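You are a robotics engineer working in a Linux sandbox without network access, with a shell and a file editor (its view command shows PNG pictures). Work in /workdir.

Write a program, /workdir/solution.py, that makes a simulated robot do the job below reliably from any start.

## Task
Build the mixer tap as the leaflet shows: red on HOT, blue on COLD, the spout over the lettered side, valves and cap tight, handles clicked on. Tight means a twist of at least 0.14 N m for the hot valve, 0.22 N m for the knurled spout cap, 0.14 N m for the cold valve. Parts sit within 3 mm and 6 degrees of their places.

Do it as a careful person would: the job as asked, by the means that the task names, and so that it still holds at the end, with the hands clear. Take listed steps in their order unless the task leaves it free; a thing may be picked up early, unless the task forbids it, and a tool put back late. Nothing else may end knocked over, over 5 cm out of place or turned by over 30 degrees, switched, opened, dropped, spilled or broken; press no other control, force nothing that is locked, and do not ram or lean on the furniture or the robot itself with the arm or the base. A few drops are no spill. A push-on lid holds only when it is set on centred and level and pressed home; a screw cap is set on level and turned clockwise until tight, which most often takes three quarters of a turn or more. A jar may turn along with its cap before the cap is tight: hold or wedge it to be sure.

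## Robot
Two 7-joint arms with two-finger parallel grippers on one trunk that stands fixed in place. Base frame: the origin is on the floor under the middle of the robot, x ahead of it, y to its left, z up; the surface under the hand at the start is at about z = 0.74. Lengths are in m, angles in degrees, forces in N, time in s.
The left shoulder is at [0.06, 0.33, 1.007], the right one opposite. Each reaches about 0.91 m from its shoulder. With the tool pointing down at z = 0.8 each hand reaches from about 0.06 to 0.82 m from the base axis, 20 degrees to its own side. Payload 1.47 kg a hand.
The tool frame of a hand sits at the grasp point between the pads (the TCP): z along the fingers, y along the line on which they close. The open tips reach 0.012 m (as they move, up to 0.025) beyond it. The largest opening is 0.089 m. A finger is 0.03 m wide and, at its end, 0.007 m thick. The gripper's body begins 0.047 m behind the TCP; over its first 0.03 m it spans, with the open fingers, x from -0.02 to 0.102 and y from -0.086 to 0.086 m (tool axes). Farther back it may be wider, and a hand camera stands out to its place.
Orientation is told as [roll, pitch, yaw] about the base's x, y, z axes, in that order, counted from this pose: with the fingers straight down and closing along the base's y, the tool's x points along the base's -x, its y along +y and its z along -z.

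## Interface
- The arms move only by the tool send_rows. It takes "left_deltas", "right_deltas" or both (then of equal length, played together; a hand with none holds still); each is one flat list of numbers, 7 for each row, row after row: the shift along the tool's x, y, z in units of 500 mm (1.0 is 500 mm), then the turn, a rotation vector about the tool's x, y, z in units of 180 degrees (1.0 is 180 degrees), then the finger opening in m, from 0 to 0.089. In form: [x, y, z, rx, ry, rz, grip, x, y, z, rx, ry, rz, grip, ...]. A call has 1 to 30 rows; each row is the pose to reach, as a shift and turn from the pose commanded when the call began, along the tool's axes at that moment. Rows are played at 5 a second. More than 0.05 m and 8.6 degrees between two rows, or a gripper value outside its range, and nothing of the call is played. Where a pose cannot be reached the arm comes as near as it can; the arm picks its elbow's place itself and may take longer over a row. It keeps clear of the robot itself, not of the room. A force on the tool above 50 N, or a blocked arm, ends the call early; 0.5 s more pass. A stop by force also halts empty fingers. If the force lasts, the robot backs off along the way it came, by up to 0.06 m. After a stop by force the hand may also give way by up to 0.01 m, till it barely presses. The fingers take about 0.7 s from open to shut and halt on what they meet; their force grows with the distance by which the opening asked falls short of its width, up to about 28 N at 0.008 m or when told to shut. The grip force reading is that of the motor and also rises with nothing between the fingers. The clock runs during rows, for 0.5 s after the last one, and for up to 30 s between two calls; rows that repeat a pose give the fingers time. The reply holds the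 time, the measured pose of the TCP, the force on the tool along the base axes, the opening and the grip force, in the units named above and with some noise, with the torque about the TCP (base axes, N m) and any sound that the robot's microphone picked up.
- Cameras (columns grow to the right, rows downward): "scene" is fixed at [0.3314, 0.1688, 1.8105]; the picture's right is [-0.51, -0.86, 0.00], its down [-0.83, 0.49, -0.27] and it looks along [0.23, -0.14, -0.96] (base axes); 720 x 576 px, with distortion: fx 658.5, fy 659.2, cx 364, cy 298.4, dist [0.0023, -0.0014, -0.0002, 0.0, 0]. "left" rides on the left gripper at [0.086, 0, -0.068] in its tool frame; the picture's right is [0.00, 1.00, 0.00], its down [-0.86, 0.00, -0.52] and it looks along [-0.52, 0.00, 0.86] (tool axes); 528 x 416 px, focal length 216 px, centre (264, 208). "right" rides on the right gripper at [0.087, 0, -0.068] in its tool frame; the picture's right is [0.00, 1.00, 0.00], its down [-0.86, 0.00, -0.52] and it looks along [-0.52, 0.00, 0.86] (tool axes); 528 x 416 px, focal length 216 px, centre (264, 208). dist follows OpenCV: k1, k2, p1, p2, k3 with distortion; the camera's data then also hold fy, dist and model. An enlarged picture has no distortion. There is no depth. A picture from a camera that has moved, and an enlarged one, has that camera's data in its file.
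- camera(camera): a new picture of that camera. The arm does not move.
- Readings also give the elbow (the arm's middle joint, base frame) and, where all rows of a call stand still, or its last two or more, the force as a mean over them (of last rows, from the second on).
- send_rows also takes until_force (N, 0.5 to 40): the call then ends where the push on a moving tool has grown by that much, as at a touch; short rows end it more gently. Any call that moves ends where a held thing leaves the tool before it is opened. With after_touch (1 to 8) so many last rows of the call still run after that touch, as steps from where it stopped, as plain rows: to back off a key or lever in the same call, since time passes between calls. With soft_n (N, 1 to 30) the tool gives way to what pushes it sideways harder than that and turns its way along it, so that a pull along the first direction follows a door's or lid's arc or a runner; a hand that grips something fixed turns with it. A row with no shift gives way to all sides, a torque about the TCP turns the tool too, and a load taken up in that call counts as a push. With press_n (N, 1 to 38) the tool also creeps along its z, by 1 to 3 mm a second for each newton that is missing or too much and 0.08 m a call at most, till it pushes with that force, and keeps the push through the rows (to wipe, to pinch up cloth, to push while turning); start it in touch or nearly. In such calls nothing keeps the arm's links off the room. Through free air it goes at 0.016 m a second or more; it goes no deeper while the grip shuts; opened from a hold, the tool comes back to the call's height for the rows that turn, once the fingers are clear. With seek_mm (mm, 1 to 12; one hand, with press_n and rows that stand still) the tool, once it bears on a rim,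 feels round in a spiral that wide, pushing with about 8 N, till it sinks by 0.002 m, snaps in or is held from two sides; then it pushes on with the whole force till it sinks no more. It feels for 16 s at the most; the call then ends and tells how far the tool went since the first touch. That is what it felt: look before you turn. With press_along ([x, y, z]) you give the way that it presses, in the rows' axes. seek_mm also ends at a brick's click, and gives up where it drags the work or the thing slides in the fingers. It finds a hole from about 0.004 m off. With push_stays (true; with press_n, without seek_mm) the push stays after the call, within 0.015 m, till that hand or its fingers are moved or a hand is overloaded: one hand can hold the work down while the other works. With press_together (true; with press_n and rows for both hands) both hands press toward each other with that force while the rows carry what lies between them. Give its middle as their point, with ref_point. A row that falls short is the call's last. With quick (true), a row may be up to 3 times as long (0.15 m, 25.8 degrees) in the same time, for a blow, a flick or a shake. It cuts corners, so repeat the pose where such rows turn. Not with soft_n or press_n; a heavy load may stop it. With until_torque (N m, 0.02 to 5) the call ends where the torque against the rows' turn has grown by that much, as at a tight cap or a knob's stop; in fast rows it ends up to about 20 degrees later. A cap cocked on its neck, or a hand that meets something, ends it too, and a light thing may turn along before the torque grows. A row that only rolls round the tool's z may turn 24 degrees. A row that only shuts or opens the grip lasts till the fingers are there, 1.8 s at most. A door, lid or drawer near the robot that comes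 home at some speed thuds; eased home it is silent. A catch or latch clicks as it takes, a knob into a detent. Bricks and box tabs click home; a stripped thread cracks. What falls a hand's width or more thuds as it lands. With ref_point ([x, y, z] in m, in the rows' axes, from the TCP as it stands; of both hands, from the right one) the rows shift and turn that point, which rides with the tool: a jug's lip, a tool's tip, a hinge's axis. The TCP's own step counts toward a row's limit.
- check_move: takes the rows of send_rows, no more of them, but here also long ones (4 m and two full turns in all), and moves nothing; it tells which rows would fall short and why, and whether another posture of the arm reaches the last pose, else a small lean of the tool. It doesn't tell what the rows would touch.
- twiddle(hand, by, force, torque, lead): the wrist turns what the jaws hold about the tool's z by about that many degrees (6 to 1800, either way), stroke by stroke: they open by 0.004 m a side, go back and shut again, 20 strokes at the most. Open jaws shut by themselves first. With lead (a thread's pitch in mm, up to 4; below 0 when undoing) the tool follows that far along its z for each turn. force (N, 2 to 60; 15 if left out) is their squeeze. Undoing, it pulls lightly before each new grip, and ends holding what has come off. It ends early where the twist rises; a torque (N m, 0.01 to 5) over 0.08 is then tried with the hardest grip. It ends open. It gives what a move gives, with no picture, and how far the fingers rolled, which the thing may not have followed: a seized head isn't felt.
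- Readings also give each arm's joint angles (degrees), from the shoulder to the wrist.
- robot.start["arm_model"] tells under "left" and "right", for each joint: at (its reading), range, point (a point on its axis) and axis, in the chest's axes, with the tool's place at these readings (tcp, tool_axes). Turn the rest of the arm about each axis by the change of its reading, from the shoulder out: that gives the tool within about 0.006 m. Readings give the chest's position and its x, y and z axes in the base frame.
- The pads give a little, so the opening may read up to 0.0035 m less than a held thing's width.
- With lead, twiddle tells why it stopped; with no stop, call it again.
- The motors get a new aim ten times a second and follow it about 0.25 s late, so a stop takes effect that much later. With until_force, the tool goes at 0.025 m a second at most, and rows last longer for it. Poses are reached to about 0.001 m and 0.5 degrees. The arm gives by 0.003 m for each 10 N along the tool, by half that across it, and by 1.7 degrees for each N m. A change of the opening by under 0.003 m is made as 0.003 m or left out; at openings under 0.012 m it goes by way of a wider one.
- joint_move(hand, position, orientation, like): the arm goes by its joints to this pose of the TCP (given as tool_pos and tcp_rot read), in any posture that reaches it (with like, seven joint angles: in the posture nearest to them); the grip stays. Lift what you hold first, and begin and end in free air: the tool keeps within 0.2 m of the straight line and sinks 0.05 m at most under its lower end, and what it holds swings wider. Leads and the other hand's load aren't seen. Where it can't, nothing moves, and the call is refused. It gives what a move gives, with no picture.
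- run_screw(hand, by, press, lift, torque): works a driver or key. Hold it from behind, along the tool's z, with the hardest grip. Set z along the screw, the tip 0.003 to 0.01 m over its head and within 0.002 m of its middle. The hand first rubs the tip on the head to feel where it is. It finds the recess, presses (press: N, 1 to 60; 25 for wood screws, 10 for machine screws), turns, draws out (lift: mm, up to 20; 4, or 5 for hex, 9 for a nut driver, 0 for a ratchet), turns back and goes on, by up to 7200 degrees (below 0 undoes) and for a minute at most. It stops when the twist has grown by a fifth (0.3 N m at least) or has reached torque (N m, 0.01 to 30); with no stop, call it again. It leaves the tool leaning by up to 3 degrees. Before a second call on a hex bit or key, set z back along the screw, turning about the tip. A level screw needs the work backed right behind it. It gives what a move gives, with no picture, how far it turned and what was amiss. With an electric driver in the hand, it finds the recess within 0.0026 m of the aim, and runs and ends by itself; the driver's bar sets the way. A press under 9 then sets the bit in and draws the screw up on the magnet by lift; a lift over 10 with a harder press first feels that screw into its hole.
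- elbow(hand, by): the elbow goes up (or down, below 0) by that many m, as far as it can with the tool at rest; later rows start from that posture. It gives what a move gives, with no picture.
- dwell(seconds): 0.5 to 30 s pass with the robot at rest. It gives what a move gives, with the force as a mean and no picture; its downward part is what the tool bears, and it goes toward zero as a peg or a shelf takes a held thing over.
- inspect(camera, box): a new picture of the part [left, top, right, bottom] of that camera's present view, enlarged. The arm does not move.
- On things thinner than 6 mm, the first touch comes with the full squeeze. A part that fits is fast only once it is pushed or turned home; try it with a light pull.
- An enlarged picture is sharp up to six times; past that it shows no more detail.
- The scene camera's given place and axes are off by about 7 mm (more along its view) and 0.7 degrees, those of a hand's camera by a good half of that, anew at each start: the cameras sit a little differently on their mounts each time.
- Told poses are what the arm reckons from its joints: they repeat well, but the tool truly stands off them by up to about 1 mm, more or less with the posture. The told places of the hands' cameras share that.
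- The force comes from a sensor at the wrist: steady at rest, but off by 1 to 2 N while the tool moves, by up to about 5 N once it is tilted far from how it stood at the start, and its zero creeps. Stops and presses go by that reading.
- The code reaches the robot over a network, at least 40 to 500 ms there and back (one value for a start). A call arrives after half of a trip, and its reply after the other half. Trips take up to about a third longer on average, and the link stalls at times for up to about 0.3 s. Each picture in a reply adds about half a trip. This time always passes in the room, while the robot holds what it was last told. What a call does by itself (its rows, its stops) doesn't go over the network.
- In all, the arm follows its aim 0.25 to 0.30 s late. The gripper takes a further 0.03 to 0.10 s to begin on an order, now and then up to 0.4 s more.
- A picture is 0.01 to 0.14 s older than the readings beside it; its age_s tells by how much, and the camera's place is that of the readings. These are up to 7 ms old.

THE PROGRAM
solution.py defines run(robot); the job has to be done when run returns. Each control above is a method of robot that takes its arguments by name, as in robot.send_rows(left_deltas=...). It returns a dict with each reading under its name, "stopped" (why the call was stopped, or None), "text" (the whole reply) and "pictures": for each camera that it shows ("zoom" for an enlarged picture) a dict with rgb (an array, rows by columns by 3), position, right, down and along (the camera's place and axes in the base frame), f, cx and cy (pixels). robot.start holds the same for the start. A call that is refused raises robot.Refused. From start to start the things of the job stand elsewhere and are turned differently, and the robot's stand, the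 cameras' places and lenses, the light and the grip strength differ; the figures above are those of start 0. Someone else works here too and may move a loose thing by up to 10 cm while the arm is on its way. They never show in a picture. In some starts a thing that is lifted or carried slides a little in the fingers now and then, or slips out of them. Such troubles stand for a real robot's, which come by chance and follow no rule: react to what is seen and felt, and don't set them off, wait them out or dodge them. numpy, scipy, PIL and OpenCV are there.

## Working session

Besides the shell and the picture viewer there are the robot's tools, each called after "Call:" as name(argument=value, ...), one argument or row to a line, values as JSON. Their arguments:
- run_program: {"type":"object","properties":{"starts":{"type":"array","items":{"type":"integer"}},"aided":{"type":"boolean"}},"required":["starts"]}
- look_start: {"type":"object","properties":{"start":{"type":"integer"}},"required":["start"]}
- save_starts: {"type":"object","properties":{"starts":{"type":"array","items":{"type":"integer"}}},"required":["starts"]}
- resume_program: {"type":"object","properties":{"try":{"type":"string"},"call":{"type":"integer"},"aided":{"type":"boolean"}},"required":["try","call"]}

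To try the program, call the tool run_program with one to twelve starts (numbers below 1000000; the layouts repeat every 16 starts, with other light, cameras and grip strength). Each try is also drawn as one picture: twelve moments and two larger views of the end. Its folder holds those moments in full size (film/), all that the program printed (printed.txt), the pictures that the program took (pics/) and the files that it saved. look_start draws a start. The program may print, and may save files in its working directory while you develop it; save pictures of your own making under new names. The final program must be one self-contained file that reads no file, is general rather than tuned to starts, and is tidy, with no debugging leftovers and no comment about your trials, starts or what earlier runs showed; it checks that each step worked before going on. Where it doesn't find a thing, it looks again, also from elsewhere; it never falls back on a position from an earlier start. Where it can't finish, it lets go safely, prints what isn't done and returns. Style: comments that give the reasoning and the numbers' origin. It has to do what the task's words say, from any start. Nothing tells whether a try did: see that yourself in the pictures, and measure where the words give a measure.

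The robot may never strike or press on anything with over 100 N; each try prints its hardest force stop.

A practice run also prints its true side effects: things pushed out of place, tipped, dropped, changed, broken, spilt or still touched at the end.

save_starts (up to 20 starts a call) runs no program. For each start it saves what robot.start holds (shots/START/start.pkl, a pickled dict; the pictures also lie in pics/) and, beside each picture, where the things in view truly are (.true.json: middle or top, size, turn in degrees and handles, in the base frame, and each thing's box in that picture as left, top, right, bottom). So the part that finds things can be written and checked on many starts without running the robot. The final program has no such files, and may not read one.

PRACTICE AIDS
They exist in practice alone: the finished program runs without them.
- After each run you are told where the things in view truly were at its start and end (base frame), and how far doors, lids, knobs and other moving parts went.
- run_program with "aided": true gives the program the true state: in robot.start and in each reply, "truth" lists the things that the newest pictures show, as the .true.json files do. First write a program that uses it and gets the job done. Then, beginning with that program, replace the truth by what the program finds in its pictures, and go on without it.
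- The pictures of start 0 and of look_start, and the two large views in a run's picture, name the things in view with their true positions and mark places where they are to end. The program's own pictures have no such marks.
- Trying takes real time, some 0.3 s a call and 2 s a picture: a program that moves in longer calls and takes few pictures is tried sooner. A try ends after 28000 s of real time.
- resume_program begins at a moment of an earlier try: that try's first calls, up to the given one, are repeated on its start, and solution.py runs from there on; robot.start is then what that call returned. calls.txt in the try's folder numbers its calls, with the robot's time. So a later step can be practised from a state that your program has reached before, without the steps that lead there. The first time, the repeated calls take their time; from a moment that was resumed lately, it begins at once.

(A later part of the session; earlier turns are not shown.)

```bash
cd /workdir; sed -n 231,460p dev/src/f_bench.py; cat dev/src/g_job.py
```

```text
            self.loose.remove(part)
            self.fitted[step] = part.at(inverse(self.deck.pose) @ part.pose)
        self.deck.shape = deck_shape()
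        for piece in self.fitted.values():
            self.deck.shape.add(piece.shape, piece.pose)

    def park(self, arm):
        """High over its own side of the table, out of the other arm's way."""
        place = np.array([510.0, 520 * arm.sign, 1000])
        goal = tool_pose(place, bearing(place - arm.shoulder) + 180)
        if arm.error(goal)[0] > 10:
            self.rise(arm)
            arm.untwist(goal)

    def rise(self, arm):
        """Up and back into the free air, where a move by the joints may swing wide."""
        out = (arm.pose[:3, 3] - arm.shoulder) * (1, 1, 0)
        place = arm.shoulder * (1, 1, 0) + unit(out) * np.clip(length(out), 430, 520)
        place[2] = max(arm.pose[2, 3], 970)
        arm.move(*route(arm, tool_pose(place, yaw_and_lean(arm.pose)[0]), self.others()))

    def travel(self, arm, goal, held=None):
        """Take the hand to a pose, and with it the part that it holds."""
        self.park(self.right if arm is self.left else self.left)
        if arm.twisted and not held:
            self.rise(arm)
            arm.untwist(tool_pose(arm.pose[:3, 3], bearing(arm.pose[:3, 3] - arm.shoulder) + 180))
        carried = held and inverse(arm.pose) @ held.pose
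        try:
            arm.move(*route(arm, goal, self.others(held), held))
        finally:
            if held:
                held.pose = arm.pose @ carried

    def look_at(self, arm, point, yaw, distance, slant=None):
        """Take the camera to where it looks at a point, or as near as the arm goes with ease.
        At a yaw of 180 it looks back towards the shoulder, at 90 and 270 across."""
        pose = arm.aim(point, bearing(point - arm.shoulder) + yaw * arm.sign, distance, slant)
        inward = unit((arm.shoulder - pose[:3, 3]) * (1, 1, 0))
        for _ in range(60):
            spare = arm.posture(pose)[0]
            if not 30 < spare < 380:
                pose = shift(*(10 * np.sign(200 - spare) * inward)) @ pose
            elif gap(Body(arm.shape(OPEN), pose), self.others()) < 29:
                pose = shift(z=10) @ pose
            else:
                break
        arm.grip = OPEN
        self.travel(arm, pose)

    def look_at_deck(self, arm, yaw, distance):
        """One picture of the whole deck and one of each fitting."""
        self.look_at(arm, self.deck.middle, yaw, distance)
        return [arm.view(surround(self.deck))] + [
            arm.view(apply(self.site(fitting), grid((-30, 30), (-30, 30), (33, 115))))
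            for fitting in FITTING]

    def calibrate(self, arm):
        """Seen from three sides, the deck tells where it is and how the camera sits."""
        views = [view for yaw, distance in ((70, 300), (160, 235), (270, 270))
                 for view in self.look_at_deck(arm, yaw, distance)]
        # A fit from afar may settle on the wrong side of a label, so there are several: one from
        # the camera as it is known so far, and three from a coarse search over its offset.
        known, wide, moves, guesses, fits = arm.correction, views[::4], square(21, 3.5), [], []
        rough = search([self.deck.at(self.deck.pose @ turn(z=yaw)) for yaw in steps(12, 2)], wide, moves, 4)
        for offset in grid(steps(10, 5), steps(10, 5), steps(12, 12)):
            arm.correction = shift(*offset)
            scores = support(rough, wide, moves, 4)
            guesses.append((scores.max(), arm.correction, moves[scores.argmax()]))
        for _, arm.correction, move in [(0, known, HERE[0]), *sorted(guesses, key=lambda guess: -guess[0])[:3]]:
            deck = fit(rough.at(shift(*move) @ rough.pose), wide, (6, 5, 4, 3, 2, 1.5), STANDING, calibrate=arm)
            deck = fit(deck, views, (2, 1.5, 1, 0.7), STANDING, calibrate=arm)
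            fits.append((merit(deck, views), arm.correction, deck.pose))
        score, correction, pose = max(fits, key=lambda guess: guess[0])
        if score < SURE:
            arm.correction = known
            raise Trouble(f'the {arm.side} camera does not make out the deck')
        arm.correction, arm.calibrated, self.deck.pose = correction, True, pose

    def photograph(self, arm, y, attempt):
        """A patch of the table, 530 mm square, from two sides: a whole picture and four enlarged.
        Each attempt looks from other sides, and every third also nearer to the table's edge."""
        x, aside = ((570, 0), (570, 30), (500, -30))[attempt % 3]
        middle, views = np.array([x, y, TABLE]), []
        for yaw in (90, 270):
            self.look_at(arm, middle, yaw + aside, 380, 25)
            views += [arm.view()] + [arm.view(middle + corner + grid((-145, 145), (-145, 145), [0]))
                                     for corner in grid((-120, 120), (-120, 120), [0])]
        return views

    def survey(self, wanted, attempt):
        """Look over the whole table and find the deck and the wanted parts."""
        views = [view for arm, y in ((self.right, -210), (self.left, 440), (self.left, 120))
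                 for view in self.photograph(arm, y, attempt)]
        wide = views[::5] + [self.left.first, self.right.first] * (not self.fixtures)
        deck = find_deck(views, self.deck.shape if self.deck else SHAPES['deck']) or self.deck
        if not deck:
            raise Trouble('the deck is not to be seen')
        near = showing(views, deck.middle) or wide
        # Unless it has moved, it is known better from before than these far views tell.
        self.deck = max(filter(None, (fit(deck, near, (6, 4, 3, 2), STANDING), self.deck)),
                        key=lambda deck: merit(deck, near))
        self.fixtures = self.fixtures or [find_large('leaflet', wide, (850, 100), 250, steps(30, 5))]
        for arm in (self.right, self.left):
            if not arm.calibrated:
                self.calibrate(arm)
        self.fixtures[1:] = [find_large('tray', wide, (620, y), 200, np.arange(0, 180, 5))
                             for y in (420, -200)]
        self.map_clutter(views)
        self.find_parts(views, wanted)
        if len(self.loose) == len(wanted) and not self.usual_clutter.any():
            # What is there besides the parts stays there.  Each spot takes its neighbours' most.
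            rest = self.busy * self.bare(self.loose + self.holders)
            self.usual_clutter = cv2.dilate(rest.reshape(len(ALONG), -1), np.ones((3, 3))).ravel()

    def map_clutter(self, views):
        """Rate every spot of the table, but for those at the leaflet, which pictures the parts."""
        leaflet = self.fixtures[0]
        self.spots[:, 2] = self.floor(self.spots)
        self.busy = clutter(views, self.spots + 10 * UP, [self.deck, leaflet])
        self.busy[leaflet.distance(self.spots, cap=60) < 50] = 0

    def bare(self, bodies):
        """Which spots are clear of all these bodies."""
        return np.all([body.distance(self.spots * (1, 1, 0) + body.middle * UP) > 14 for body in bodies], axis=0)

    def unexplained(self, rating, known, apart):
        """Spots that nothing in a growing list accounts for, the highest rated first."""
        while (rating := rating * self.bare(known)).max() > 0:
            place = self.spots[rating.argmax()]
            rating[length((self.spots - place)[:, :2]) < apart] = 0
            yield place

    def has_room(self, body, found, slack=5):
        """Whether a fit is more than a second sight of something that is there already."""
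        twins = [apply(self.deck.pose, part.hub) for part in self.fitted.values() if part.name == body.name]
        return (all(length(body.hub - hub) > 10 for hub in twins)
                and all(length(body.hub - other.hub) > 20 for other in found)
                and gap(body, [self.deck, *found]) > -slack)

    def find_parts(self, views, wanted):
        """Name what lies at each cluttered place beside the deck, till all parts are found."""
        wanted, guesses, found = [*wanted, ('collar', None), ('collar', None)], [], []

        def guess(kind, place):
            near = showing(views, place + 10 * UP)
            return as_laid(kind, near, place, [self.deck, self.fixtures[0]]) if near else (0.0, None)

        def choose(level):
            missing, found[:] = list(wanted), []
            for score, body in sorted(guesses, key=lambda guess: -guess[0]):
                if score > level and body.kind in missing and self.has_room(body, found):
                    missing.remove(body.kind)
                    found.append(body)
            return missing

        # Places that were as cluttered without the parts come last.
        rating = (self.busy - 0.25) * np.where(self.busy > self.usual_clutter + 0.1, 1, 0.01)
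        for place in self.unexplained(rating * (self.spots[:, 2] < TABLE + 20), found, 26):
            for kind in set(wanted):
                score, body = guess(kind, place)
                if score > 0.3 and self.floor(body.hub) != place[2]:
                    score, body = guess(kind, np.r_[body.hub[:2], self.floor(body.hub)])
                guesses.append((score, body))
            if not choose(SURE + 0.1):
                break
        choose(SURE)
        self.loose = [body for body in found if body.name != 'collar']
        # The pegs are hidden under the parts as these first stand in their trays.
        pegs = [body for body in self.holders if body.name == 'peg'] or [
            Body(Shape().tube(0, radius, 0, height), body.pose @ shift(x=along), 'peg')
            for body in self.loose if body.tilt < 5 for along, radius, height in PEGS.get(body.name, ())]
        self.holders = pegs + [body for body in found if body.name == 'collar']

    def examine(self, part):
        """Close pictures from three sides tell how a part lies, near where it is thought to be;
        returns whether it is there."""
        arm = min(self.left, self.right, key=lambda arm: abs(length((part.hub - arm.shoulder)[:2]) - 480))
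        others, loose = self.others(part), [body for body in self.loose if body is not part]
        # It rests on something, so its hub is no farther from that than its radius, and is at
        # least half its thickness above the floor.
        size, thick = part.shape.radius, np.ptp(part.shape.skin, axis=0).min()
        spots = part.middle * (1, 1, 0) + grid(*[steps(max(size, 35), 7)] * 2, TABLE + np.arange(6, 135, 7))
        space = space_at(spots, others, 60.0)
        spots = spots[(space > -2) & (space < min(size, 42)) & (spots[:, 2] > self.floor(spots) + thick / 2 - 5)]
        views = []
        for yaw in (70, 170, 280):
            self.look_at(arm, spots.mean(0), yaw, 230)
            views.append(arm.view(grid(*zip(spots.min(0) - 25, spots.max(0) + 25))))
        rough = [fit(body, views, (5, 4, 3), FREE, others)
                 for body in (part, *as_fallen(part.kind, views, spots, others)) if self.has_room(body, loose, 10)]
        # A part's edges lie a few mm apart, so a fit may be one edge out: the best are searched round finely.
        rough += [search([body], views, grid(*[steps(7.5, 1.5)] * 3), 1.2, others)
                  for body in sorted(rough, key=lambda body: -merit(body, views, others))[:4]]
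        if part.name == 'cap':      # its two rims are alike, so it may be the other way up
            rough += [body.at(body.pose @ shift(z=16.8) @ turn(x=180)) for body in rough[-4:]]
        rough += on_side(part.kind, views, np.r_[part.middle[:2], self.floor(part.middle)], others)
        fits = [fit(body, views, (2, 1.5, 1.2), FREE, others) for body in rough]
        found = [(credit(body, views, others), body) for body in fits if self.has_room(body, loose)]
        score, body = max(found, key=lambda guess: guess[0], default=(0.0, None))
        if score > SURE + 0.1:
            part.pose = body.pose
        return score > SURE + 0.1

    def find_fallen(self, kind, fitting, count):
        """After a mishap the parts of a kind may lie anyhow.  Those that seem to lie as usual
        are examined first, then the places where there is clutter that was not there at first."""
        def places():
            # A part's clutter is at its rim; smoothed, it is highest at the middle.
            gain = np.maximum(self.busy - self.usual_clutter, 0) * self.bare(self.loose + self.holders)
            gain = cv2.GaussianBlur(gain.reshape(len(ALONG), -1), (0, 0), 2).ravel()
            new = self.unexplained(gain - 0.06, [], 45)
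            yield from itertools.islice(new, 2)
            yield self.site(fitting)[:3, 3]
            yield from itertools.islice(new, 4)

        shape, usual = SHAPES[kind[0]], [body for body in self.loose if body.kind == kind]
        self.loose = [body for body in self.loose if body.kind != kind]
        for part in itertools.chain(usual, (Body(shape, shift(*(place - shape.middle * (1, 1, 0))), *kind)
                                            for place in places())):
            try:
                if self.examine(part):
                    self.loose.append(part)
            except Trouble as trouble:
                print(f'Looking for the {part.name}: {trouble}.')
            if [body.kind for body in self.loose].count(kind) == count:
                return

# ------------------------------------------------------------------ handling

# A part that can't be stood up at once is first laid on its side.  A ring balances on its edge
# at a tilt of 78 degrees and a handle on its balls at 96; from these they fall towards their feet.
TOPPLE = {'base ring': 70, 'glide ring': 70, 'handle': 85}


class Plan:
    def __init__(self, score, arm=None, hold=None, goal=None):
        self.score, self.arm, self.hold, self.goal = score, arm, hold, goal


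class Handler(Bench):
    """Picks parts up and sets them down."""

    held = None     # the arm that carries a part, the part, and the tool's pose where it took it
    tried = ()      # the tool poses at which the present step's part has been gripped

    def plan(self, arm, part, goals, leans, tilt=0):
        """The hold that leaves most room both where the part is and at one of the poses, of that
        tilt, that `goals` gives for the hold.  Among equals, the one that turns the wrist least."""
        others, picks = self.others(part), []
        if length(part.middle - arm.shoulder) > 850 or arm.sign * part.middle[1] < -260:
            return Plan(0.0)

        def turning(a, b):
            return 1 - abs(arm.posture(a)[2] - arm.posture(b)[2]) / 1500

        for lean, (spare, worth) in itertools.product(leans, ((7.0, 1.0), (3.5, 0.6))):
            for hold in holds(part, lean, spare, tilt == 0, others):
                tool = part.pose @ hold.pose
                # Leaning by more than 66 degrees where it sets the part down, the hand hits the table.
                if abs(between(hold.pose[:3, 2], -UP) - tilt) > 66.4:
                    continue
                if gap(Body(arm.shape(hold.opening), tool), [part]) < 0.5:
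                    continue
                score = room(arm, tool, (hold.width, hold.opening), others) * worth
                # A makeshift hold is the less sure, and so is one with a finger over the other.
                score *= (0.3 if hold.makeshift else 1) * (1 - abs(tool[2, 1]))
                # One that has twice led nowhere makes way for others.
                uses = sum(length((tool - old)[:3, 3]) < 15 and length(turn_of(inverse(old) @ tool)) < 25
                           for old in self.tried)
                score *= 0.3 ** max(uses - 1, 0)
                picks.append((score * turning(arm.pose, tool), hold))
        best = Plan(0.0)
        for score, hold in sorted(picks, key=lambda pick: -pick[0]):
            if score <= best.score + 0.02:
                break
            ends = [(turning(part.pose @ hold.pose, goal @ hold.pose), arm.ease(goal @ hold.pose), goal)
                    for goal in goals(hold)]
            for worth, ease, goal in sorted(ends, key=lambda end: -end[0] * end[1]):
                if min(score, ease * worth) <= best.score + 0.02:
                    break
                there = room(arm, goal @ hold.pose, (hold.width, hold.width + 12), others) * worth
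                if min(score, there) > best.score:
                    best = Plan(min(score, there), arm, hold, goal)
        return best

    def berths(self, part, ways):
        """The part's poses on the best places of the bare table in front of the robot, lying
        each of these ways.  The table's edge may be as far out as x = 300."""
        others = self.others(part)
        spots = grid(np.arange(370, 500, 40), np.arange(-100, 260, 50), [TABLE])
        space = np.min([other.distance(spots + 8 * UP, cap=110.0) for other in others], axis=0)
        ease = np.array([self.left.ease(tool_pose(spot + 28 * UP, 180)) for spot in spots])
        worth, poses = np.minimum(space / 110, ease), []
        for k, way in itertools.product(np.argsort(-worth)[:10], ways):
            pose = shift(*spots[k]) @ turn(z=bearing(spots[k] - self.left.shoulder)) @ way
            skin = part.at(pose).skin()
            if (worth[k] > 0.7 * worth.max() and skin[:, 0].min() > 330
                    and min(other.distance(skin).min() for other in others) > 15):
                poses.append(pose)
        return poses

    def sight(self, arm, part):
        """Find the part again near where it was, in a close picture from where the hand is."""
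        view, others = arm.view(surround(part, 18)), self.others(part)
        for starts, prior in ((spun(part), LEANING if 2 < part.tilt < 178 else STANDING), ([part], STANDING)):
            found = fit(search(starts, [view], square(15, 1.5), 1.5, others), [view], (3, 2, 1, 0.7), prior, others)
            # One picture tells distance poorly.  If the fit has sunk into the floor, the old height holds.
            if gap(found, others) > min(gap(part, others), 0) - 2:
                break
        if merit(found, [view], others) < 0.35:
            raise Trouble(f'the {part.name} is not where it was')
        # Of the turns in which it looks the same, keep the one for which the hold was planned.
        spin = turn_of(inverse(part.pose) @ found.pose)[2]
        part.pose = found.pose @ turn(z=wrapped(spin, PERIOD.get(part.name, 1e-6)) - spin)

    def in_hand(self, arm, part, view, others=()):
        """Measure how the part sits in the fingers, where it may have slid down or swung."""
        if arm.width < 4:
            raise Trouble(f'the {part.name} is not in the fingers')
        pivot, scored = shift(*part.hub) @ axes_of(arm.pose), []
        for slid, swung in itertools.product((0, 2.5, 5, 7.5, 10, 12.5, -2.5), (0, -7, 7)):
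            start = part.at(shift(z=-slid) @ pivot @ turn(y=swung) @ inverse(pivot) @ part.pose)
            found = fit(start, [view], (2, 1.5, 1, 0.7), (0.8, 1, 1.5, 1, 3, 4), others, frame=arm.pose)
            # One picture tells distance poorly, so the likelier fit is one that has not moved,
            # or else has moved straight down.
            moved, lean = found.hub - part.hub, between(found.pose[:3, 2], part.pose[:3, 2])
            doubt = 0.02 * length(moved[:2]) + 0.003 * (abs(moved[2]) + lean)
            scored.append((merit(found, [view], others) - doubt, found))
        found = max(scored, key=lambda entry: entry[0])[1]
        if merit(found, [view], others) < 0.3:
            raise Trouble(f'the {part.name} sits badly in the fingers')
        part.pose = found.pose

    def close_on(self, arm, tool, width, name, drop=40):
        """Feel down to a pose with open fingers and shut them on something of a known width."""
        if arm.feel(backed(tool, drop), tool) > 2.5:
            raise Trouble(f'the fingers met something beside the {name}')
        arm.set_grip(SHUT)
        if abs(arm.width - width) > 5:
            raise Trouble(f'the fingers missed the {name}')

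    def pick(self, arm, part, hold):
        arm.grip = hold.opening
        self.tried += (part.pose @ hold.pose,)
        self.travel(arm, backed(part.pose @ hold.pose, 50))
        self.sight(arm, part)
        self.close_on(arm, part.pose @ hold.pose, hold.width, part.name)
        self.held = arm, part, arm.pose
        # Straight up till it is clear, for it may hang on a fitting.
        rises = (z for z in (18, 33, 48, 63) if gap(part.at(shift(z=z) @ part.pose), self.others(part)) > 6)
        self.carry(arm, part, arm.move, shift(z=next(rises, 78)) @ arm.pose, stride=10)

    @staticmethod
    def carry(arm, part, motion, *goals, **options):
        """Make one of the arm's motions and keep track of the part in its fingers."""
        carried = inverse(arm.pose) @ part.pose
        try:
            return motion(*goals, **options)
        finally:
            part.pose = arm.pose @ carried

    @staticmethod
    def tool_for(arm, part, goal):
        return goal @ inverse(part.pose) @ arm.pose

    def let_go(self, arm, rise=50, spare=6):
        self.held = None
        arm.set_grip(arm.width + 2 * spare)
        arm.move(backed(arm.pose, rise), stride=15)

    def set_down(self, arm, part, goal):
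        """The fast way ends 35 mm up, so that the hand stays off a part that slips out there."""
        self.travel(arm, shift(z=35) @ self.tool_for(arm, part, goal), part)
        self.in_hand(arm, part, arm.view(surround(part, 12)))
        tool = shift(z=-4) @ self.tool_for(arm, part, goal)
        # A light touch may be just one end of the part, so a firmer one has to bear it out.
        if (self.carry(arm, part, arm.feel, shift(z=20) @ tool, tool, force=3) > 8
                and self.carry(arm, part, arm.feel, tool, force=6) > 11):
            raise Trouble(f'something is under the {part.name}')
        self.let_go(arm, spare=13 if part.name == 'spout' and part.tilt < 30 else 6)
        part.pose = shift(*(part.pose - goal)[:2, 3]) @ goal

    def relay(self, part, enough):
        """Move a part to where, and to how, the left hand can take it from straight above.
        The plainest way that scores `enough` is taken."""
        ways = [turn(z=yaw) for yaw in range(0, 360, 20)]
        if part.name == 'spout':
            # It tips onto its nozzle, which hangs 21.5 mm high and 107 mm beyond the foot's edge.
            ways = [way @ shift(x=-17) @ turn(y=11.3) @ shift(x=-19) for way in ways]
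        standing = [goal for goal in self.berths(part, ways)
                    if part.name != 'spout' or self.left.ease(goal @ NECK) > 0.4]

        def handy(goal):
            """Whether the left hand has room to lean over the top of a lying part, to stand it up."""
            top, lean = bearing(goal[:3, 2]), 40 * unit(np.cross(UP, goal[:3, 2]))[:2]
            tools = (tool_pose(part.at(goal).hub + 8 * UP, top + side, lean) @ shift(z=-15) for side in (0, 180))
            return any(room(self.left, tool, (44,), self.others(part)) > 0.4 for tool in tools)

        def goals(hold):
            if tilt == 0:
                return standing
            spin, flat = -bearing(hold.pose[:3, 2]), tilt == 90 and part.name not in TOPPLE
            ways = [resting(part.kind, HERE[0], yaw, tilt, spin).pose
                    for yaw in ((90, -90) if flat else range(0, 360, 45))]
            return [goal for goal in self.berths(part, ways)
                    if length(part.at(goal).hub - part.hub) > 30 and (not flat or handy(goal))]

        # Best is to stand it up, next best to lay it on its side, and else it is moved as it lies.
        # The camera is in the way of turning it by more than a right angle at a time.
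        gentle, steep = (-12, 12, -24, 24), (-35, 35, -30, 30, -45, 45, -55, 55, -60, 60)
        side = max(TOPPLE.get(part.name, 90), part.tilt - 90)
        tries = [(0, (0,)), (0, gentle)] if part.tilt < 30 else [
            (0, (0, *gentle, *steep)), (side, (0, -15, 15)), (side, (-24, 24, *steep)), (part.tilt, (0, *gentle))]
        best = Plan(0.0)
        for tilt, leans in tries:
            for arm in (self.left, self.right):
                best = max(best, self.plan(arm, part, goals, leans, tilt), key=lambda plan: plan.score)
            if best.score > enough:
                break
        if best.arm:
            self.pick(best.arm, part, best.hold)
            self.set_down(best.arm, part, best.goal)
        else:
            self.shove(part)
        steady = best.arm and (part.tilt < 30 or part.name == 'valve' and abs(part.tilt - 90) < 1)
        if not steady and not self.examine(part):
            raise Trouble(f'the {part.name} has rolled away')

    def shove(self, part):
        """Push a part that is hemmed in by some 55 mm, with shut fingers, to where it offers most holds."""
        others, skin, choices = self.others(part), part.skin(), []
        level = max(skin[:, 2].min() + 4, part.middle[2] - 8) + tip_reach(SHUT)
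        for angle in range(0, 360, 15):
            way = apply(turn(z=angle), (1, 0, 0))
            path = [part.at(shift(*(far * way + 4 * UP)) @ part.pose) for far in range(5, 56, 10)]
            if min(gap(moved, others) for moved in path) < -1:
                continue
            offers = len(holds(path[-1], 0, 7.0, False, others))
            # The shut fingers are 30 mm across; they come down 2 mm behind the part.
            behind = part.middle + way * (((skin - part.middle) @ way).min() - 17)
            for arm, side in itertools.product((self.left, self.right), range(0, 360, 90)):
                tools = [tool_pose(np.r_[(behind + far * way)[:2], level], angle + side) for far in (0, 20, 40, 62)]
                space = min(room(arm, tool, (SHUT,), others) for tool in tools)
                if space > 0:
                    choices.append((offers + space, arm, tools, path[-1].pose))
        if not choices:
            raise Trouble(f'no way to grip the {part.name}')
        _, arm, tools, pose = max(choices, key=lambda choice: choice[0])
        arm.grip = SHUT
        self.travel(arm, shift(z=50) @ tools[0])
        if arm.feel(tools[0]) < 6 and arm.feel(tools[-1]) < 30:
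            part.pose = pose
        arm.move(shift(z=50) @ arm.pose, stride=15)

    def free_hands(self):
        """After a mishap: put back what is still held, open the fingers and draw the hands up."""
        if self.held and self.held[0].width > 4:
            arm, part, origin = self.held
            try:
                self.carry(arm, part, arm.move, shift(z=30) @ arm.pose, stride=15)
                self.travel(arm, shift(z=30) @ origin, part)
                arm.feel(origin, force=3)
            except (Trouble, self.robot.Refused) as trouble:
                print(f'The {part.name} could not be put back: {trouble}.')
        self.held = None
        for arm in (self.left, self.right):
            if arm.pose[2, 3] < 950:
                arm.set_grip(arm.width + 12)
                arm.send(arm.through([backed(arm.pose, 30), shift(z=40) @ backed(arm.pose, 30)], 15))
```

```bash
cd /workdir; cat dev/src/h_steps.py; cat dev/x8.py dev/x4.py dev/build.py
```

```text
# ------------------------------------------------------------------- the job

class Step:
    """A part for a fitting.  Heights are over the deck's underside: `mouth` is the top of what
    the part goes over or into, `rest` is where its foot lands, and `home` where it is to end."""

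    def __init__(self, name, colour, fitting, mouth, rest, home, tight=None):
        self.name, self.colour, self.fitting, self.tight = name, colour, fitting, tight
        self.mouth, self.rest, self.home = mouth, rest, home
        self.kind = name, colour

    def __str__(self):
        place = {'red': 'HOT', 'blue': 'COLD', 'post': 'the post'}[self.fitting]
        return f'{self.colour + " " if self.colour else ""}{self.name} on {place}'


# The leaflet's order.  A seat ends at 58, a tight valve's spindle at 98, and the post at 108.
STEPS = [
    *(Step('base ring', None, side, 58, 33, 33) for side in LABEL),
    *(Step('valve', side, side, 58, 46.5, 42.4, tight=0.14) for side in LABEL),
    *(Step('shroud', None, side, 99, 45, 45) for side in LABEL),
    *(Step('handle', side, side, 99, 84.8, 83.9) for side in LABEL),
    Step('glide ring', None, 'post', 108, 41, 41),
    Step('spout', None, 'post', 108, 50, 50),
    Step('cap', None, 'post', 108, 98.5, 95, tight=0.22),
]
SPOUT, CAP = STEPS[-2:]
# The neck belongs at -90 on the deck, but the cap drags it clockwise by 2 as it comes tight.
ASKEW = -88.5
# How far from its shoulder an upright hand reaches at the height of the work, by the arm's model.
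REACH = 709
# To press a part home: the fingers' opening, the height of the face that they bear on, and the
# most force.  Push fits take up to 45 N, and the arm stops itself at 50.
PRESS = {'base ring': (34, 12, 12), 'glide ring': (25, 9, 12), 'shroud': (12, 35.5, 12),
         'spout': (25, 45, 46), 'handle': (SHUT, 28, 47)}
# To turn a part: the height of the finger tips, some 4 mm clear of the seat or the spout, and
# the degrees of a step in winding it tight.  The pads creep on the round cap, so it takes more.
TURN = {'valve': (62.5, 1.5), 'cap': (99.5, 3.0)}


class Builder(Handler):
    """Carries out the leaflet's steps."""

    drawn = HERE[0]     # how the deck has been moved
    clicked = False     # whether the present step's part was heard to snap in
    swivelled = False   # whether the spout has been turned on its post

    def goals(self, step):
        """The spout's neck goes over the lettered side, a handle's arms along the deck's edges."""
        yaws = {'spout': (ASKEW,), 'handle': (0, 90, 180, 270)}.get(step.name, range(0, 360, 15))
        goals = [self.site(step.fitting, step.rest) @ turn(z=yaw) for yaw in yaws]
        if step.name == 'spout' and self.left.ease(goals[0] @ NECK) < 0.4:
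            # The wrist is near its end there: the spout goes on askew and is swivelled later.
            goals += [goals[0] @ turn(z=yaw) for yaw in (-35, 35)]
        return goals

    def draw_deck(self):
        """If a fitting is too far out, draw the deck in by its post.  Things may end 50 mm out of
        place, so it goes beyond 40 only if it must, and is pushed back once that fitting is done."""
        arm, others = self.left, self.others(self.deck)
        sites = np.array([self.site(step.fitting)[:3, 3] for step in STEPS if step not in self.fitted])

        def cost(move):
            spare = REACH - length((sites + move - arm.shoulder)[:, :2]).max()
            return (2 * max(11 - spare, 0) + 0.5 * max(21 - spare, 0)
                    + max(length(self.drawn + move) - 40, 0) + 0.05 * length(move))

        def space(move):
            return gap(self.deck.at(shift(*(move + 4 * UP)) @ self.deck.pose), others)

        moves = sorted((move for move in square(80, 4) if cost(move) < cost(0 * move) - 5), key=cost)
        move = next((move for move in moves
                     if min(space(move / 2), space(1.2 * move)) > space(0 * move) - 1), None)
        if move is None or any(step.fitting == 'post' for step in self.fitted):
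            return
        # If there is room the fingers close along the way, so that one pushes the post ahead of it.
        grips = [tool_pose(self.site('post', 45 + tip_reach(22))[:3, 3], bearing(move) + 90 + side + off)
                 for off in (0, -30, 30, -60, 60, 90) for side in (0, 180)]
        grip = max(grips, key=lambda grip: min(room(arm, grip, (36,), self.others()), 0.3))
        arm.grip = 44.0
        self.travel(arm, shift(z=75) @ grip)
        self.close_on(arm, grip, 22, 'post', drop=75)
        # The arm and the pads give by some 5 mm before the deck slides.
        arm.move(shift(*(move + 5 * unit(move))) @ arm.pose, stride=4)
        self.deck.pose, self.drawn = shift(*move) @ self.deck.pose, self.drawn + move
        self.let_go(arm, 80)
        reckoned = self.deck.pose[:3, 3]
        self.calibrate(arm)
        self.drawn = self.drawn + self.deck.pose[:3, 3] - reckoned

    def beside(self, step, part):
        """How far a part is from the axis of the step's fitting."""
        return length((part.hub - self.site(step.fitting)[:3, 3])[:2])

    def choose(self, step):
        """The loose part for a step.  Of two alike: one that is on the fitting, else the left one."""
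        parts = [part for part in self.loose if part.kind == step.kind]
        if not parts:
            raise Trouble(f'the {step.name} is not to be seen')
        return max(parts, key=lambda part: (self.beside(step, part) < 45, part.middle[1]))

    def fetch(self, step, part):
        """Pick up a part with the left hand; returns where on the deck it is to go."""
        for enough in (0.2, 0.1, 0.03, 0.0):
            if part.tilt < 15:
                plan = self.plan(self.left, part, lambda hold: [] if hold.makeshift else self.goals(step), (0,))
                if plan.score > enough:
                    self.pick(self.left, part, plan.hold)
                    return inverse(self.deck.pose) @ plan.goal
            self.relay(part, enough)
        raise Trouble(f'the {step.name} cannot be taken from above')

    def see_deck(self, view, part):
        """Follow the deck, as the camera sees it from here; one fitting tells little of its yaw."""
        best = 0.3, None
        for doubt in (0, 9):        # mm; the wider search is for a deck that has been nudged
            seen = search([self.deck], [view], square(doubt, 1.5), 1.5, [part])
            seen = fit(seen, [view], (3, 2, 1, 0.7), (20, 20, 0.02, 0.02, 0.02, 0.15), [part])
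            best = max(best, (merit(seen, [view], [part]), seen), key=lambda guess: guess[0])
            if best[0] > 0.4:
                break
        if not best[1]:
            raise Trouble('the deck is not where it was')
        self.deck.pose = best[1].pose

    def view_site(self, step, part):
        low = max(33, step.rest - 15)
        fitting = apply(self.site(step.fitting), grid((-24, 24), (-24, 24), (low, step.mouth)))
        return self.left.view(np.vstack([surround(part, 10), fitting]))

    def height(self, part):
        return part.pose[2, 3] - self.deck.pose[2, 3]

    def set_on(self, step, part, goal):
        """Hold the part over its fitting, line the two up in one picture, and lower it by feel."""
        arm, entry = self.left, step.mouth - step.rest

        def tool(rise):
            return shift(z=rise) @ self.tool_for(arm, part, self.deck.pose @ goal)

        self.travel(arm, tool(entry + 14), part)
        for _ in range(5):
            view = self.view_site(step, part)
            self.in_hand(arm, part, view)
            self.see_deck(view, part)
            if gap(Body(arm.shape(arm.width + 12), tool(1)), self.others(part)) < 0:
                raise Trouble(f'the {part.name} has slid too far in the fingers')
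            miss, lean = arm.error(tool(entry + 14))
            if miss > 4 or lean > 2.5:
                self.carry(arm, part, arm.move, tool(entry + 14), stride=10)
                continue
            rest = arm.read('wrist_force')
            self.carry(arm, part, arm.feel, tool(entry + 6), tool(-2))
            if self.height(part) > step.rest + 2:
                # It brushed the mouth.  A steady push goes on by 3 mm a row where it is free.
                rows = int(8 + (self.height(part) - step.rest) / 3)
                self.carry(arm, part, arm.send, [arm.pose] * min(rows, 30), press_n=9)
            self.carry(arm, part, arm.ease_off, rest)
            if self.height(part) > step.rest + 2:
                self.in_hand(arm, part, self.view_site(step, part), [self.deck])
            if self.height(part) < step.mouth - 0.6 * entry:
                return self.let_go(arm)
            self.carry(arm, part, arm.move, tool(entry + 14), stride=10)
        raise Trouble(f'the {part.name} does not go on')

    def hover(self, step, part):
        """Take the open hand over a fitting, with the camera looking along the deck."""
        above = step.mouth + part.shape.skin[:, 2].max() + 40
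        low, high = self.yaws_at(step, part, above - 25, 40)
        yaw = (low + high) / 2 + wrapped(bearing(self.deck.pose[:3, 0]) - (low + high) / 2, 180)
        self.left.grip = 60.0
        self.travel(self.left, tool_pose(self.site(step.fitting, above)[:3, 3], np.clip(yaw, low, high)))

    def look_on(self, step, part, sure=0.35):
        """Measure how a part sits on its fitting; returns its pose relative to where it is to end."""
        if step is SPOUT:
            self.hover(step, part)      # seen end on, the neck's reflections pass for its outline
        view = self.view_site(step, part)
        self.see_deck(view, part)
        others, place = [self.deck], self.site(step.fitting)
        spin = turn(z=bearing((inverse(place) @ part.pose)[:3, 0]))
        starts = [part.at(place @ shift(z=z) @ spin) for z in np.arange(step.home, step.mouth + 2, 2)]
        fits = [fit(search(spun(start, 45), [view], HERE, 1.2, others), [view],
                    (2, 1.5, 1, 0.7), (0.7, 0.7, 3, 1, 1, 20), others) for start in starts[:14]]
        found = max(fits, key=lambda body: merit(body, [view], others))
        if merit(found, [view], others) < sure:
            raise Trouble(f'the {part.name} is not on its fitting')
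        part.pose = found.pose
        return inverse(self.site(step.fitting, step.home)) @ part.pose

    def yaws_at(self, step, part, height, width):
        """The widest range of tool yaws, lowest and highest, in which the hand is free on a
        fitting with its tips at a height."""
        arm = self.left
        place = self.site(step.fitting, height + tip_reach(width))[:3, 3]
        yaws = bearing(place - arm.shoulder) + 180 + steps(135, 15)
        hands = (Body(arm.shape(max(width, 36)), shift(z=8) @ tool_pose(place, yaw)) for yaw in yaws)
        free = [gap(hand, self.others(part)) > 6 for hand in hands]
        runs = [[yaw for yaw, _ in run] for clear, run in
                itertools.groupby(zip(yaws, free), key=lambda pair: pair[1]) if clear]
        if not runs:
            raise Trouble(f'no room for the hand at the {part.name}')
        widest = max(runs, key=len)
        return widest[0], widest[-1]

    def press(self, step, part):
        """Press a part home with the finger tips; returns whether it snapped in."""
        arm, (width, face, force) = self.left, PRESS[part.name]
        low, high = self.yaws_at(step, part, step.home + face, width)
        yaw = (low + high) / 2 + wrapped(yaw_and_lean(arm.pose)[0] - (low + high) / 2)
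        top = self.site(step.fitting, self.height(part) + face + tip_reach(width))[:3, 3]
        tool = tool_pose(top, np.clip(yaw, low, high))
        self.travel(arm, shift(z=25) @ tool)
        arm.set_grip(width)
        rest = arm.read('wrist_force')
        arm.feel(shift(z=step.home - self.height(part) - 3) @ tool, force=4)
        arm.push(force, rest)
        snapped = 'snap' in arm.heard
        arm.move(shift(z=15) @ tool, stride=10)
        arm.grip = 60.0
        arm.move(shift(z=35) @ tool, stride=10)
        return snapped

    def screw(self, step, part):
        """Turn a part clockwise, stroke by stroke, till it takes well over the twist asked for."""
        arm, width, period = self.left, WAIST[part.name][0], PERIOD.get(part.name, 15)
        tips, notch = TURN[part.name]
        low, high = self.yaws_at(step, part, tips, width + 10)
        if high - low < 75:
            raise Trouble(f'no room to turn the {part.name}')
        place = self.site(step.fitting, tips + tip_reach(width))[:3, 3]

        def yaw():
            return (low + high) / 2 + wrapped(yaw_and_lean(arm.pose)[0] - (low + high) / 2)

        def wind(by, pace, **options):
            # The tool follows the thread's lead of 1.5 mm a turn.
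            angles = np.linspace(0, by, int(abs(by) / pace) + 2)[1:]
            rows = [arm.pose @ turn(z=angle) @ shift(z=angle / 240) for angle in angles]
            return arm.send(rows + rows[-1:] * (0 if options else 2), **options)

        def regrip():
            """Open, go back by whole flats and shut; returns what the twist reads without a load."""
            arm.set_grip(width + 10)
            back, start = (high - yaw() + 3) // period * period, tool_pose(place, yaw())
            rows = [start @ turn(z=-angle) for angle in np.linspace(0, back, int(back / 22) + 2)]
            arm.send(rows + rows[-1:])
            arm.send(rows[-1:] * 3)     # the grip had drawn the tool aside; this centres it again
            zero = arm.read('torque')[2]
            arm.set_grip(SHUT)
            if abs(arm.width - width) > 5:
                raise Trouble(f'the fingers missed the {part.name}')
            return zero

        first = high - (high - bearing(part.pose[:3, 0])) % period
        arm.grip = width + 14
        self.travel(arm, shift(z=45) @ tool_pose(place, first))
        self.close_on(arm, tool_pose(place, first), width, part.name)
        for stroke in range(int(2200 / (high - low - 30))):
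            # A light push lets the thread take.  A fast stroke ends some 15 degrees late, so it
            # ends at a low twist, and the rest is wound up in small steps, read at rest.
            push = {'press_n': 4} if stroke == 0 else {}
            stopped = wind(yaw() - low, 10, until_torque=0.6 * step.tight, **push)
            zero = regrip()
            twists = []
            while stopped and len(twists) * notch < (15 if max(twists, default=0) < 0.5 else 60):
                wind(notch, 1.5)
                twists.insert(0, (arm.read('torque')[2] - zero) / step.tight)
                # Readings scatter by up to 0.1 N m, so the more of them agree the lower the bar.
                if any(sum(twists[:count]) > count * bar for count, bar in ((1, 2.3), (3, 1.6), (8, 1.35))):
                    return self.let_go(arm)
        raise Trouble(f'the {part.name} does not take the thread')

    def swivel(self, part, yaw):
        """Turn the spout on its post till its neck is at a yaw on the deck."""
        arm, goal = self.left, self.site('post', self.height(part)) @ turn(z=yaw)
        grip = max((NECK, NECK @ turn(z=180)),
                   key=lambda grip: min(arm.ease(part.pose @ grip), arm.ease(goal @ grip)))
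        arm.grip = WAIST['spout'][0] + 14
        self.travel(arm, shift(z=50) @ part.pose @ grip)
        self.close_on(arm, part.pose @ grip, WAIST['spout'][0], 'spout')
        by, pivot = bearing((inverse(part.pose) @ goal)[:3, 0]), self.site('post')
        rows = [pivot @ turn(z=angle) @ inverse(pivot) @ arm.pose
                for angle in np.linspace(0, by, int(abs(by) / 3) + 2)]
        self.carry(arm, part, arm.send, rows + rows[-1:])
        self.let_go(arm)

    def seated(self, step, part):
        return self.height(part) < step.rest + 3 and part.tilt < 6 and self.beside(step, part) < 5

    def fasten(self, step, part):
        """Screw or press home a part that rests on its fitting, and see that it is there."""
        off = self.look_on(step, part)
        if not self.seated(step, part):
            raise Trouble(f'the {part.name} is stuck part way on')
        if step.tight:
            self.screw(step, part)
            off = self.look_on(step, part)
        elif step.name == 'handle' or off[2, 3] > 1.8:
            self.clicked |= self.press(step, part)
            off = self.look_on(step, part)
        if step.name == 'spout':
            yaw, slack = (-90, 4) if CAP in self.fitted else (ASKEW, 2)
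            if abs(bearing(off[:3, 0]) - yaw) > slack:
                self.swivelled = True
                self.swivel(part, yaw)
                off = self.look_on(step, part)
            if abs(bearing(off[:3, 0]) - yaw) > slack:
                raise Trouble('the spout is not over the lettered side')
        if step.name == 'handle' and not self.clicked:
            raise Trouble('the handle has not clicked')
        if length(off[:3, 3]) > 2.4 or part.tilt > 4:
            raise Trouble(f'the {part.name} is not home')

    def find_on(self, step):
        """See whether the step's part is on its fitting."""
        part = Body(SHAPES[step.name], self.site(step.fitting, step.rest) @ turn(z=-90), *step.kind)
        try:
            self.hover(step, part)
            self.look_on(step, part, 0.45)
        except Trouble:
            return False
        self.loose.append(part)
        return True

    def recover(self, step, attempt):
        """After a mishap: find the step's part on its fitting, or by a new survey.  Either look
        can err, so they take turns in going first."""
        self.free_hands()
        if attempt % 2 and self.find_on(step):
            return
        count = self.wanted().count(step.kind)
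        if attempt % 4 == 0:        # so many mishaps may come from the cameras' calibration
            self.left.calibrated = self.right.calibrated = False
        self.survey(self.wanted(), attempt)
        self.find_fallen(step.kind, step.fitting, count)
        if not attempt % 2 and [body.kind for body in self.loose].count(step.kind) < count:
            self.find_on(step)

    def wanted(self):
        return [step.kind for step in STEPS if step not in self.fitted]

    def install(self, step, first=0):
        """Carry out a step, with new attempts after mishaps; returns whether it is done."""
        self.clicked, self.tried, unseen = False, (), 0
        for attempt in range(first, 10):
            part = None
            try:
                if attempt:
                    self.recover(step, attempt)
                part = self.choose(step)
                if self.seated(step, part):
                    self.hover(step, part)
                else:
                    self.draw_deck()
                    self.set_on(step, part, self.fetch(step, part))
                self.fasten(step, part)
                self.mount(step, part)
                return True
            except (Trouble, self.robot.Refused) as trouble:
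                print(f'{step}: {trouble}.')
                self.loose = [body for body in self.loose if body is not part]
                unseen += part is None
                if unseen > 3:      # it has been sought from all sides
                    break
        return False

    def revisit(self, step):
        self.mount(step, None)
        return self.install(step, first=1)

    def begin(self):
        for attempt in range(4):
            try:
                self.survey(self.wanted(), attempt)
                return True
            except (Trouble, self.robot.Refused) as trouble:
                print(f'Looking over the table: {trouble}.')
        return False

    def build(self):
        if self.begin() and all(self.install(step) for step in STEPS):
            # The cap may have dragged the spout too far, and turning that back may ease the cap.
            self.swivelled = False
            if self.revisit(SPOUT) and self.swivelled:
                self.revisit(CAP)


def run(robot):
    job = Builder(robot)
    job.build()
    try:
        job.free_hands()
        job.park(job.left)
    except (Trouble, robot.Refused) as trouble:
        print(f'Drawing back: {trouble}.')
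    undone = ', '.join(str(step) for step in STEPS if step not in job.fitted)
    print(f'Not done: {undone}.' if undone else 'The tap is built.')
# stress: only the parts of the post; the spout and the cap are each let fall once on their way
import random
DROP={SPOUT,CAP}; CUR=[None]
_travel=Bench.travel
def _trav(s,arm,goal,held=None):
    if held and CUR[0] in DROP and (arm is s.left or random.random()<.5):
        DROP.discard(CUR[0]); s.park(s.right if arm is s.left else s.left)
        rows=arm.through(route(arm,goal,s.others(held),held),40.); k=random.randint(2,max(2,min(len(rows),random.choice((5,8,40)))))
        before=inverse(arm.pose)@held.pose
        arm.send(rows[:k]+rows[k:k+3],[0.]*k+[arm.width+8]*len(rows[k:k+3]))
        held.pose=arm.pose@before
        arm.set_grip(arm.width+4); arm.move(shift(z=30)@arm.pose); arm.set_grip(0)
        print(f'DROP {held.name} at',(rows[min(k,len(rows))-1]@before)[:3,3].round().tolist())
        raise Trouble('forced drop')
    return _travel(s,arm,goal,held)
Bench.travel=_trav
_inst0=Builder.install
def _inst1(s,step,*a,**k):
    if step.fitting!='post': return True
    CUR[0]=step; return _inst0(s,step,*a,**k)
Builder.install=_inst1
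Builder.draw_deck=lambda s:None
_rec=Builder.recover
def _rec1(s,step,attempt):
    if attempt>3: s.free_hands(); raise Trouble('capped')
    return _rec(s,step,attempt)
Builder.recover=_rec1
_go=go
def go(robot):
    jobs=[]; init=Builder.__init__
    def keep(s,r): init(s,r); jobs.append(s)
    Builder.__init__=keep
    _go(robot)
    job=jobs[0]; builtins.print(len(job.fitted),'fitted')
import sys,glob
s=''.join(open(f).read() for f in sorted(glob.glob('/workdir/dev/src/*.py')))
open('/workdir/dev/core.py','w').write(s)
for f in sys.argv[1:]: s+='\n'+open(f).read()
open('/workdir/solution.py','w').write(s)
```

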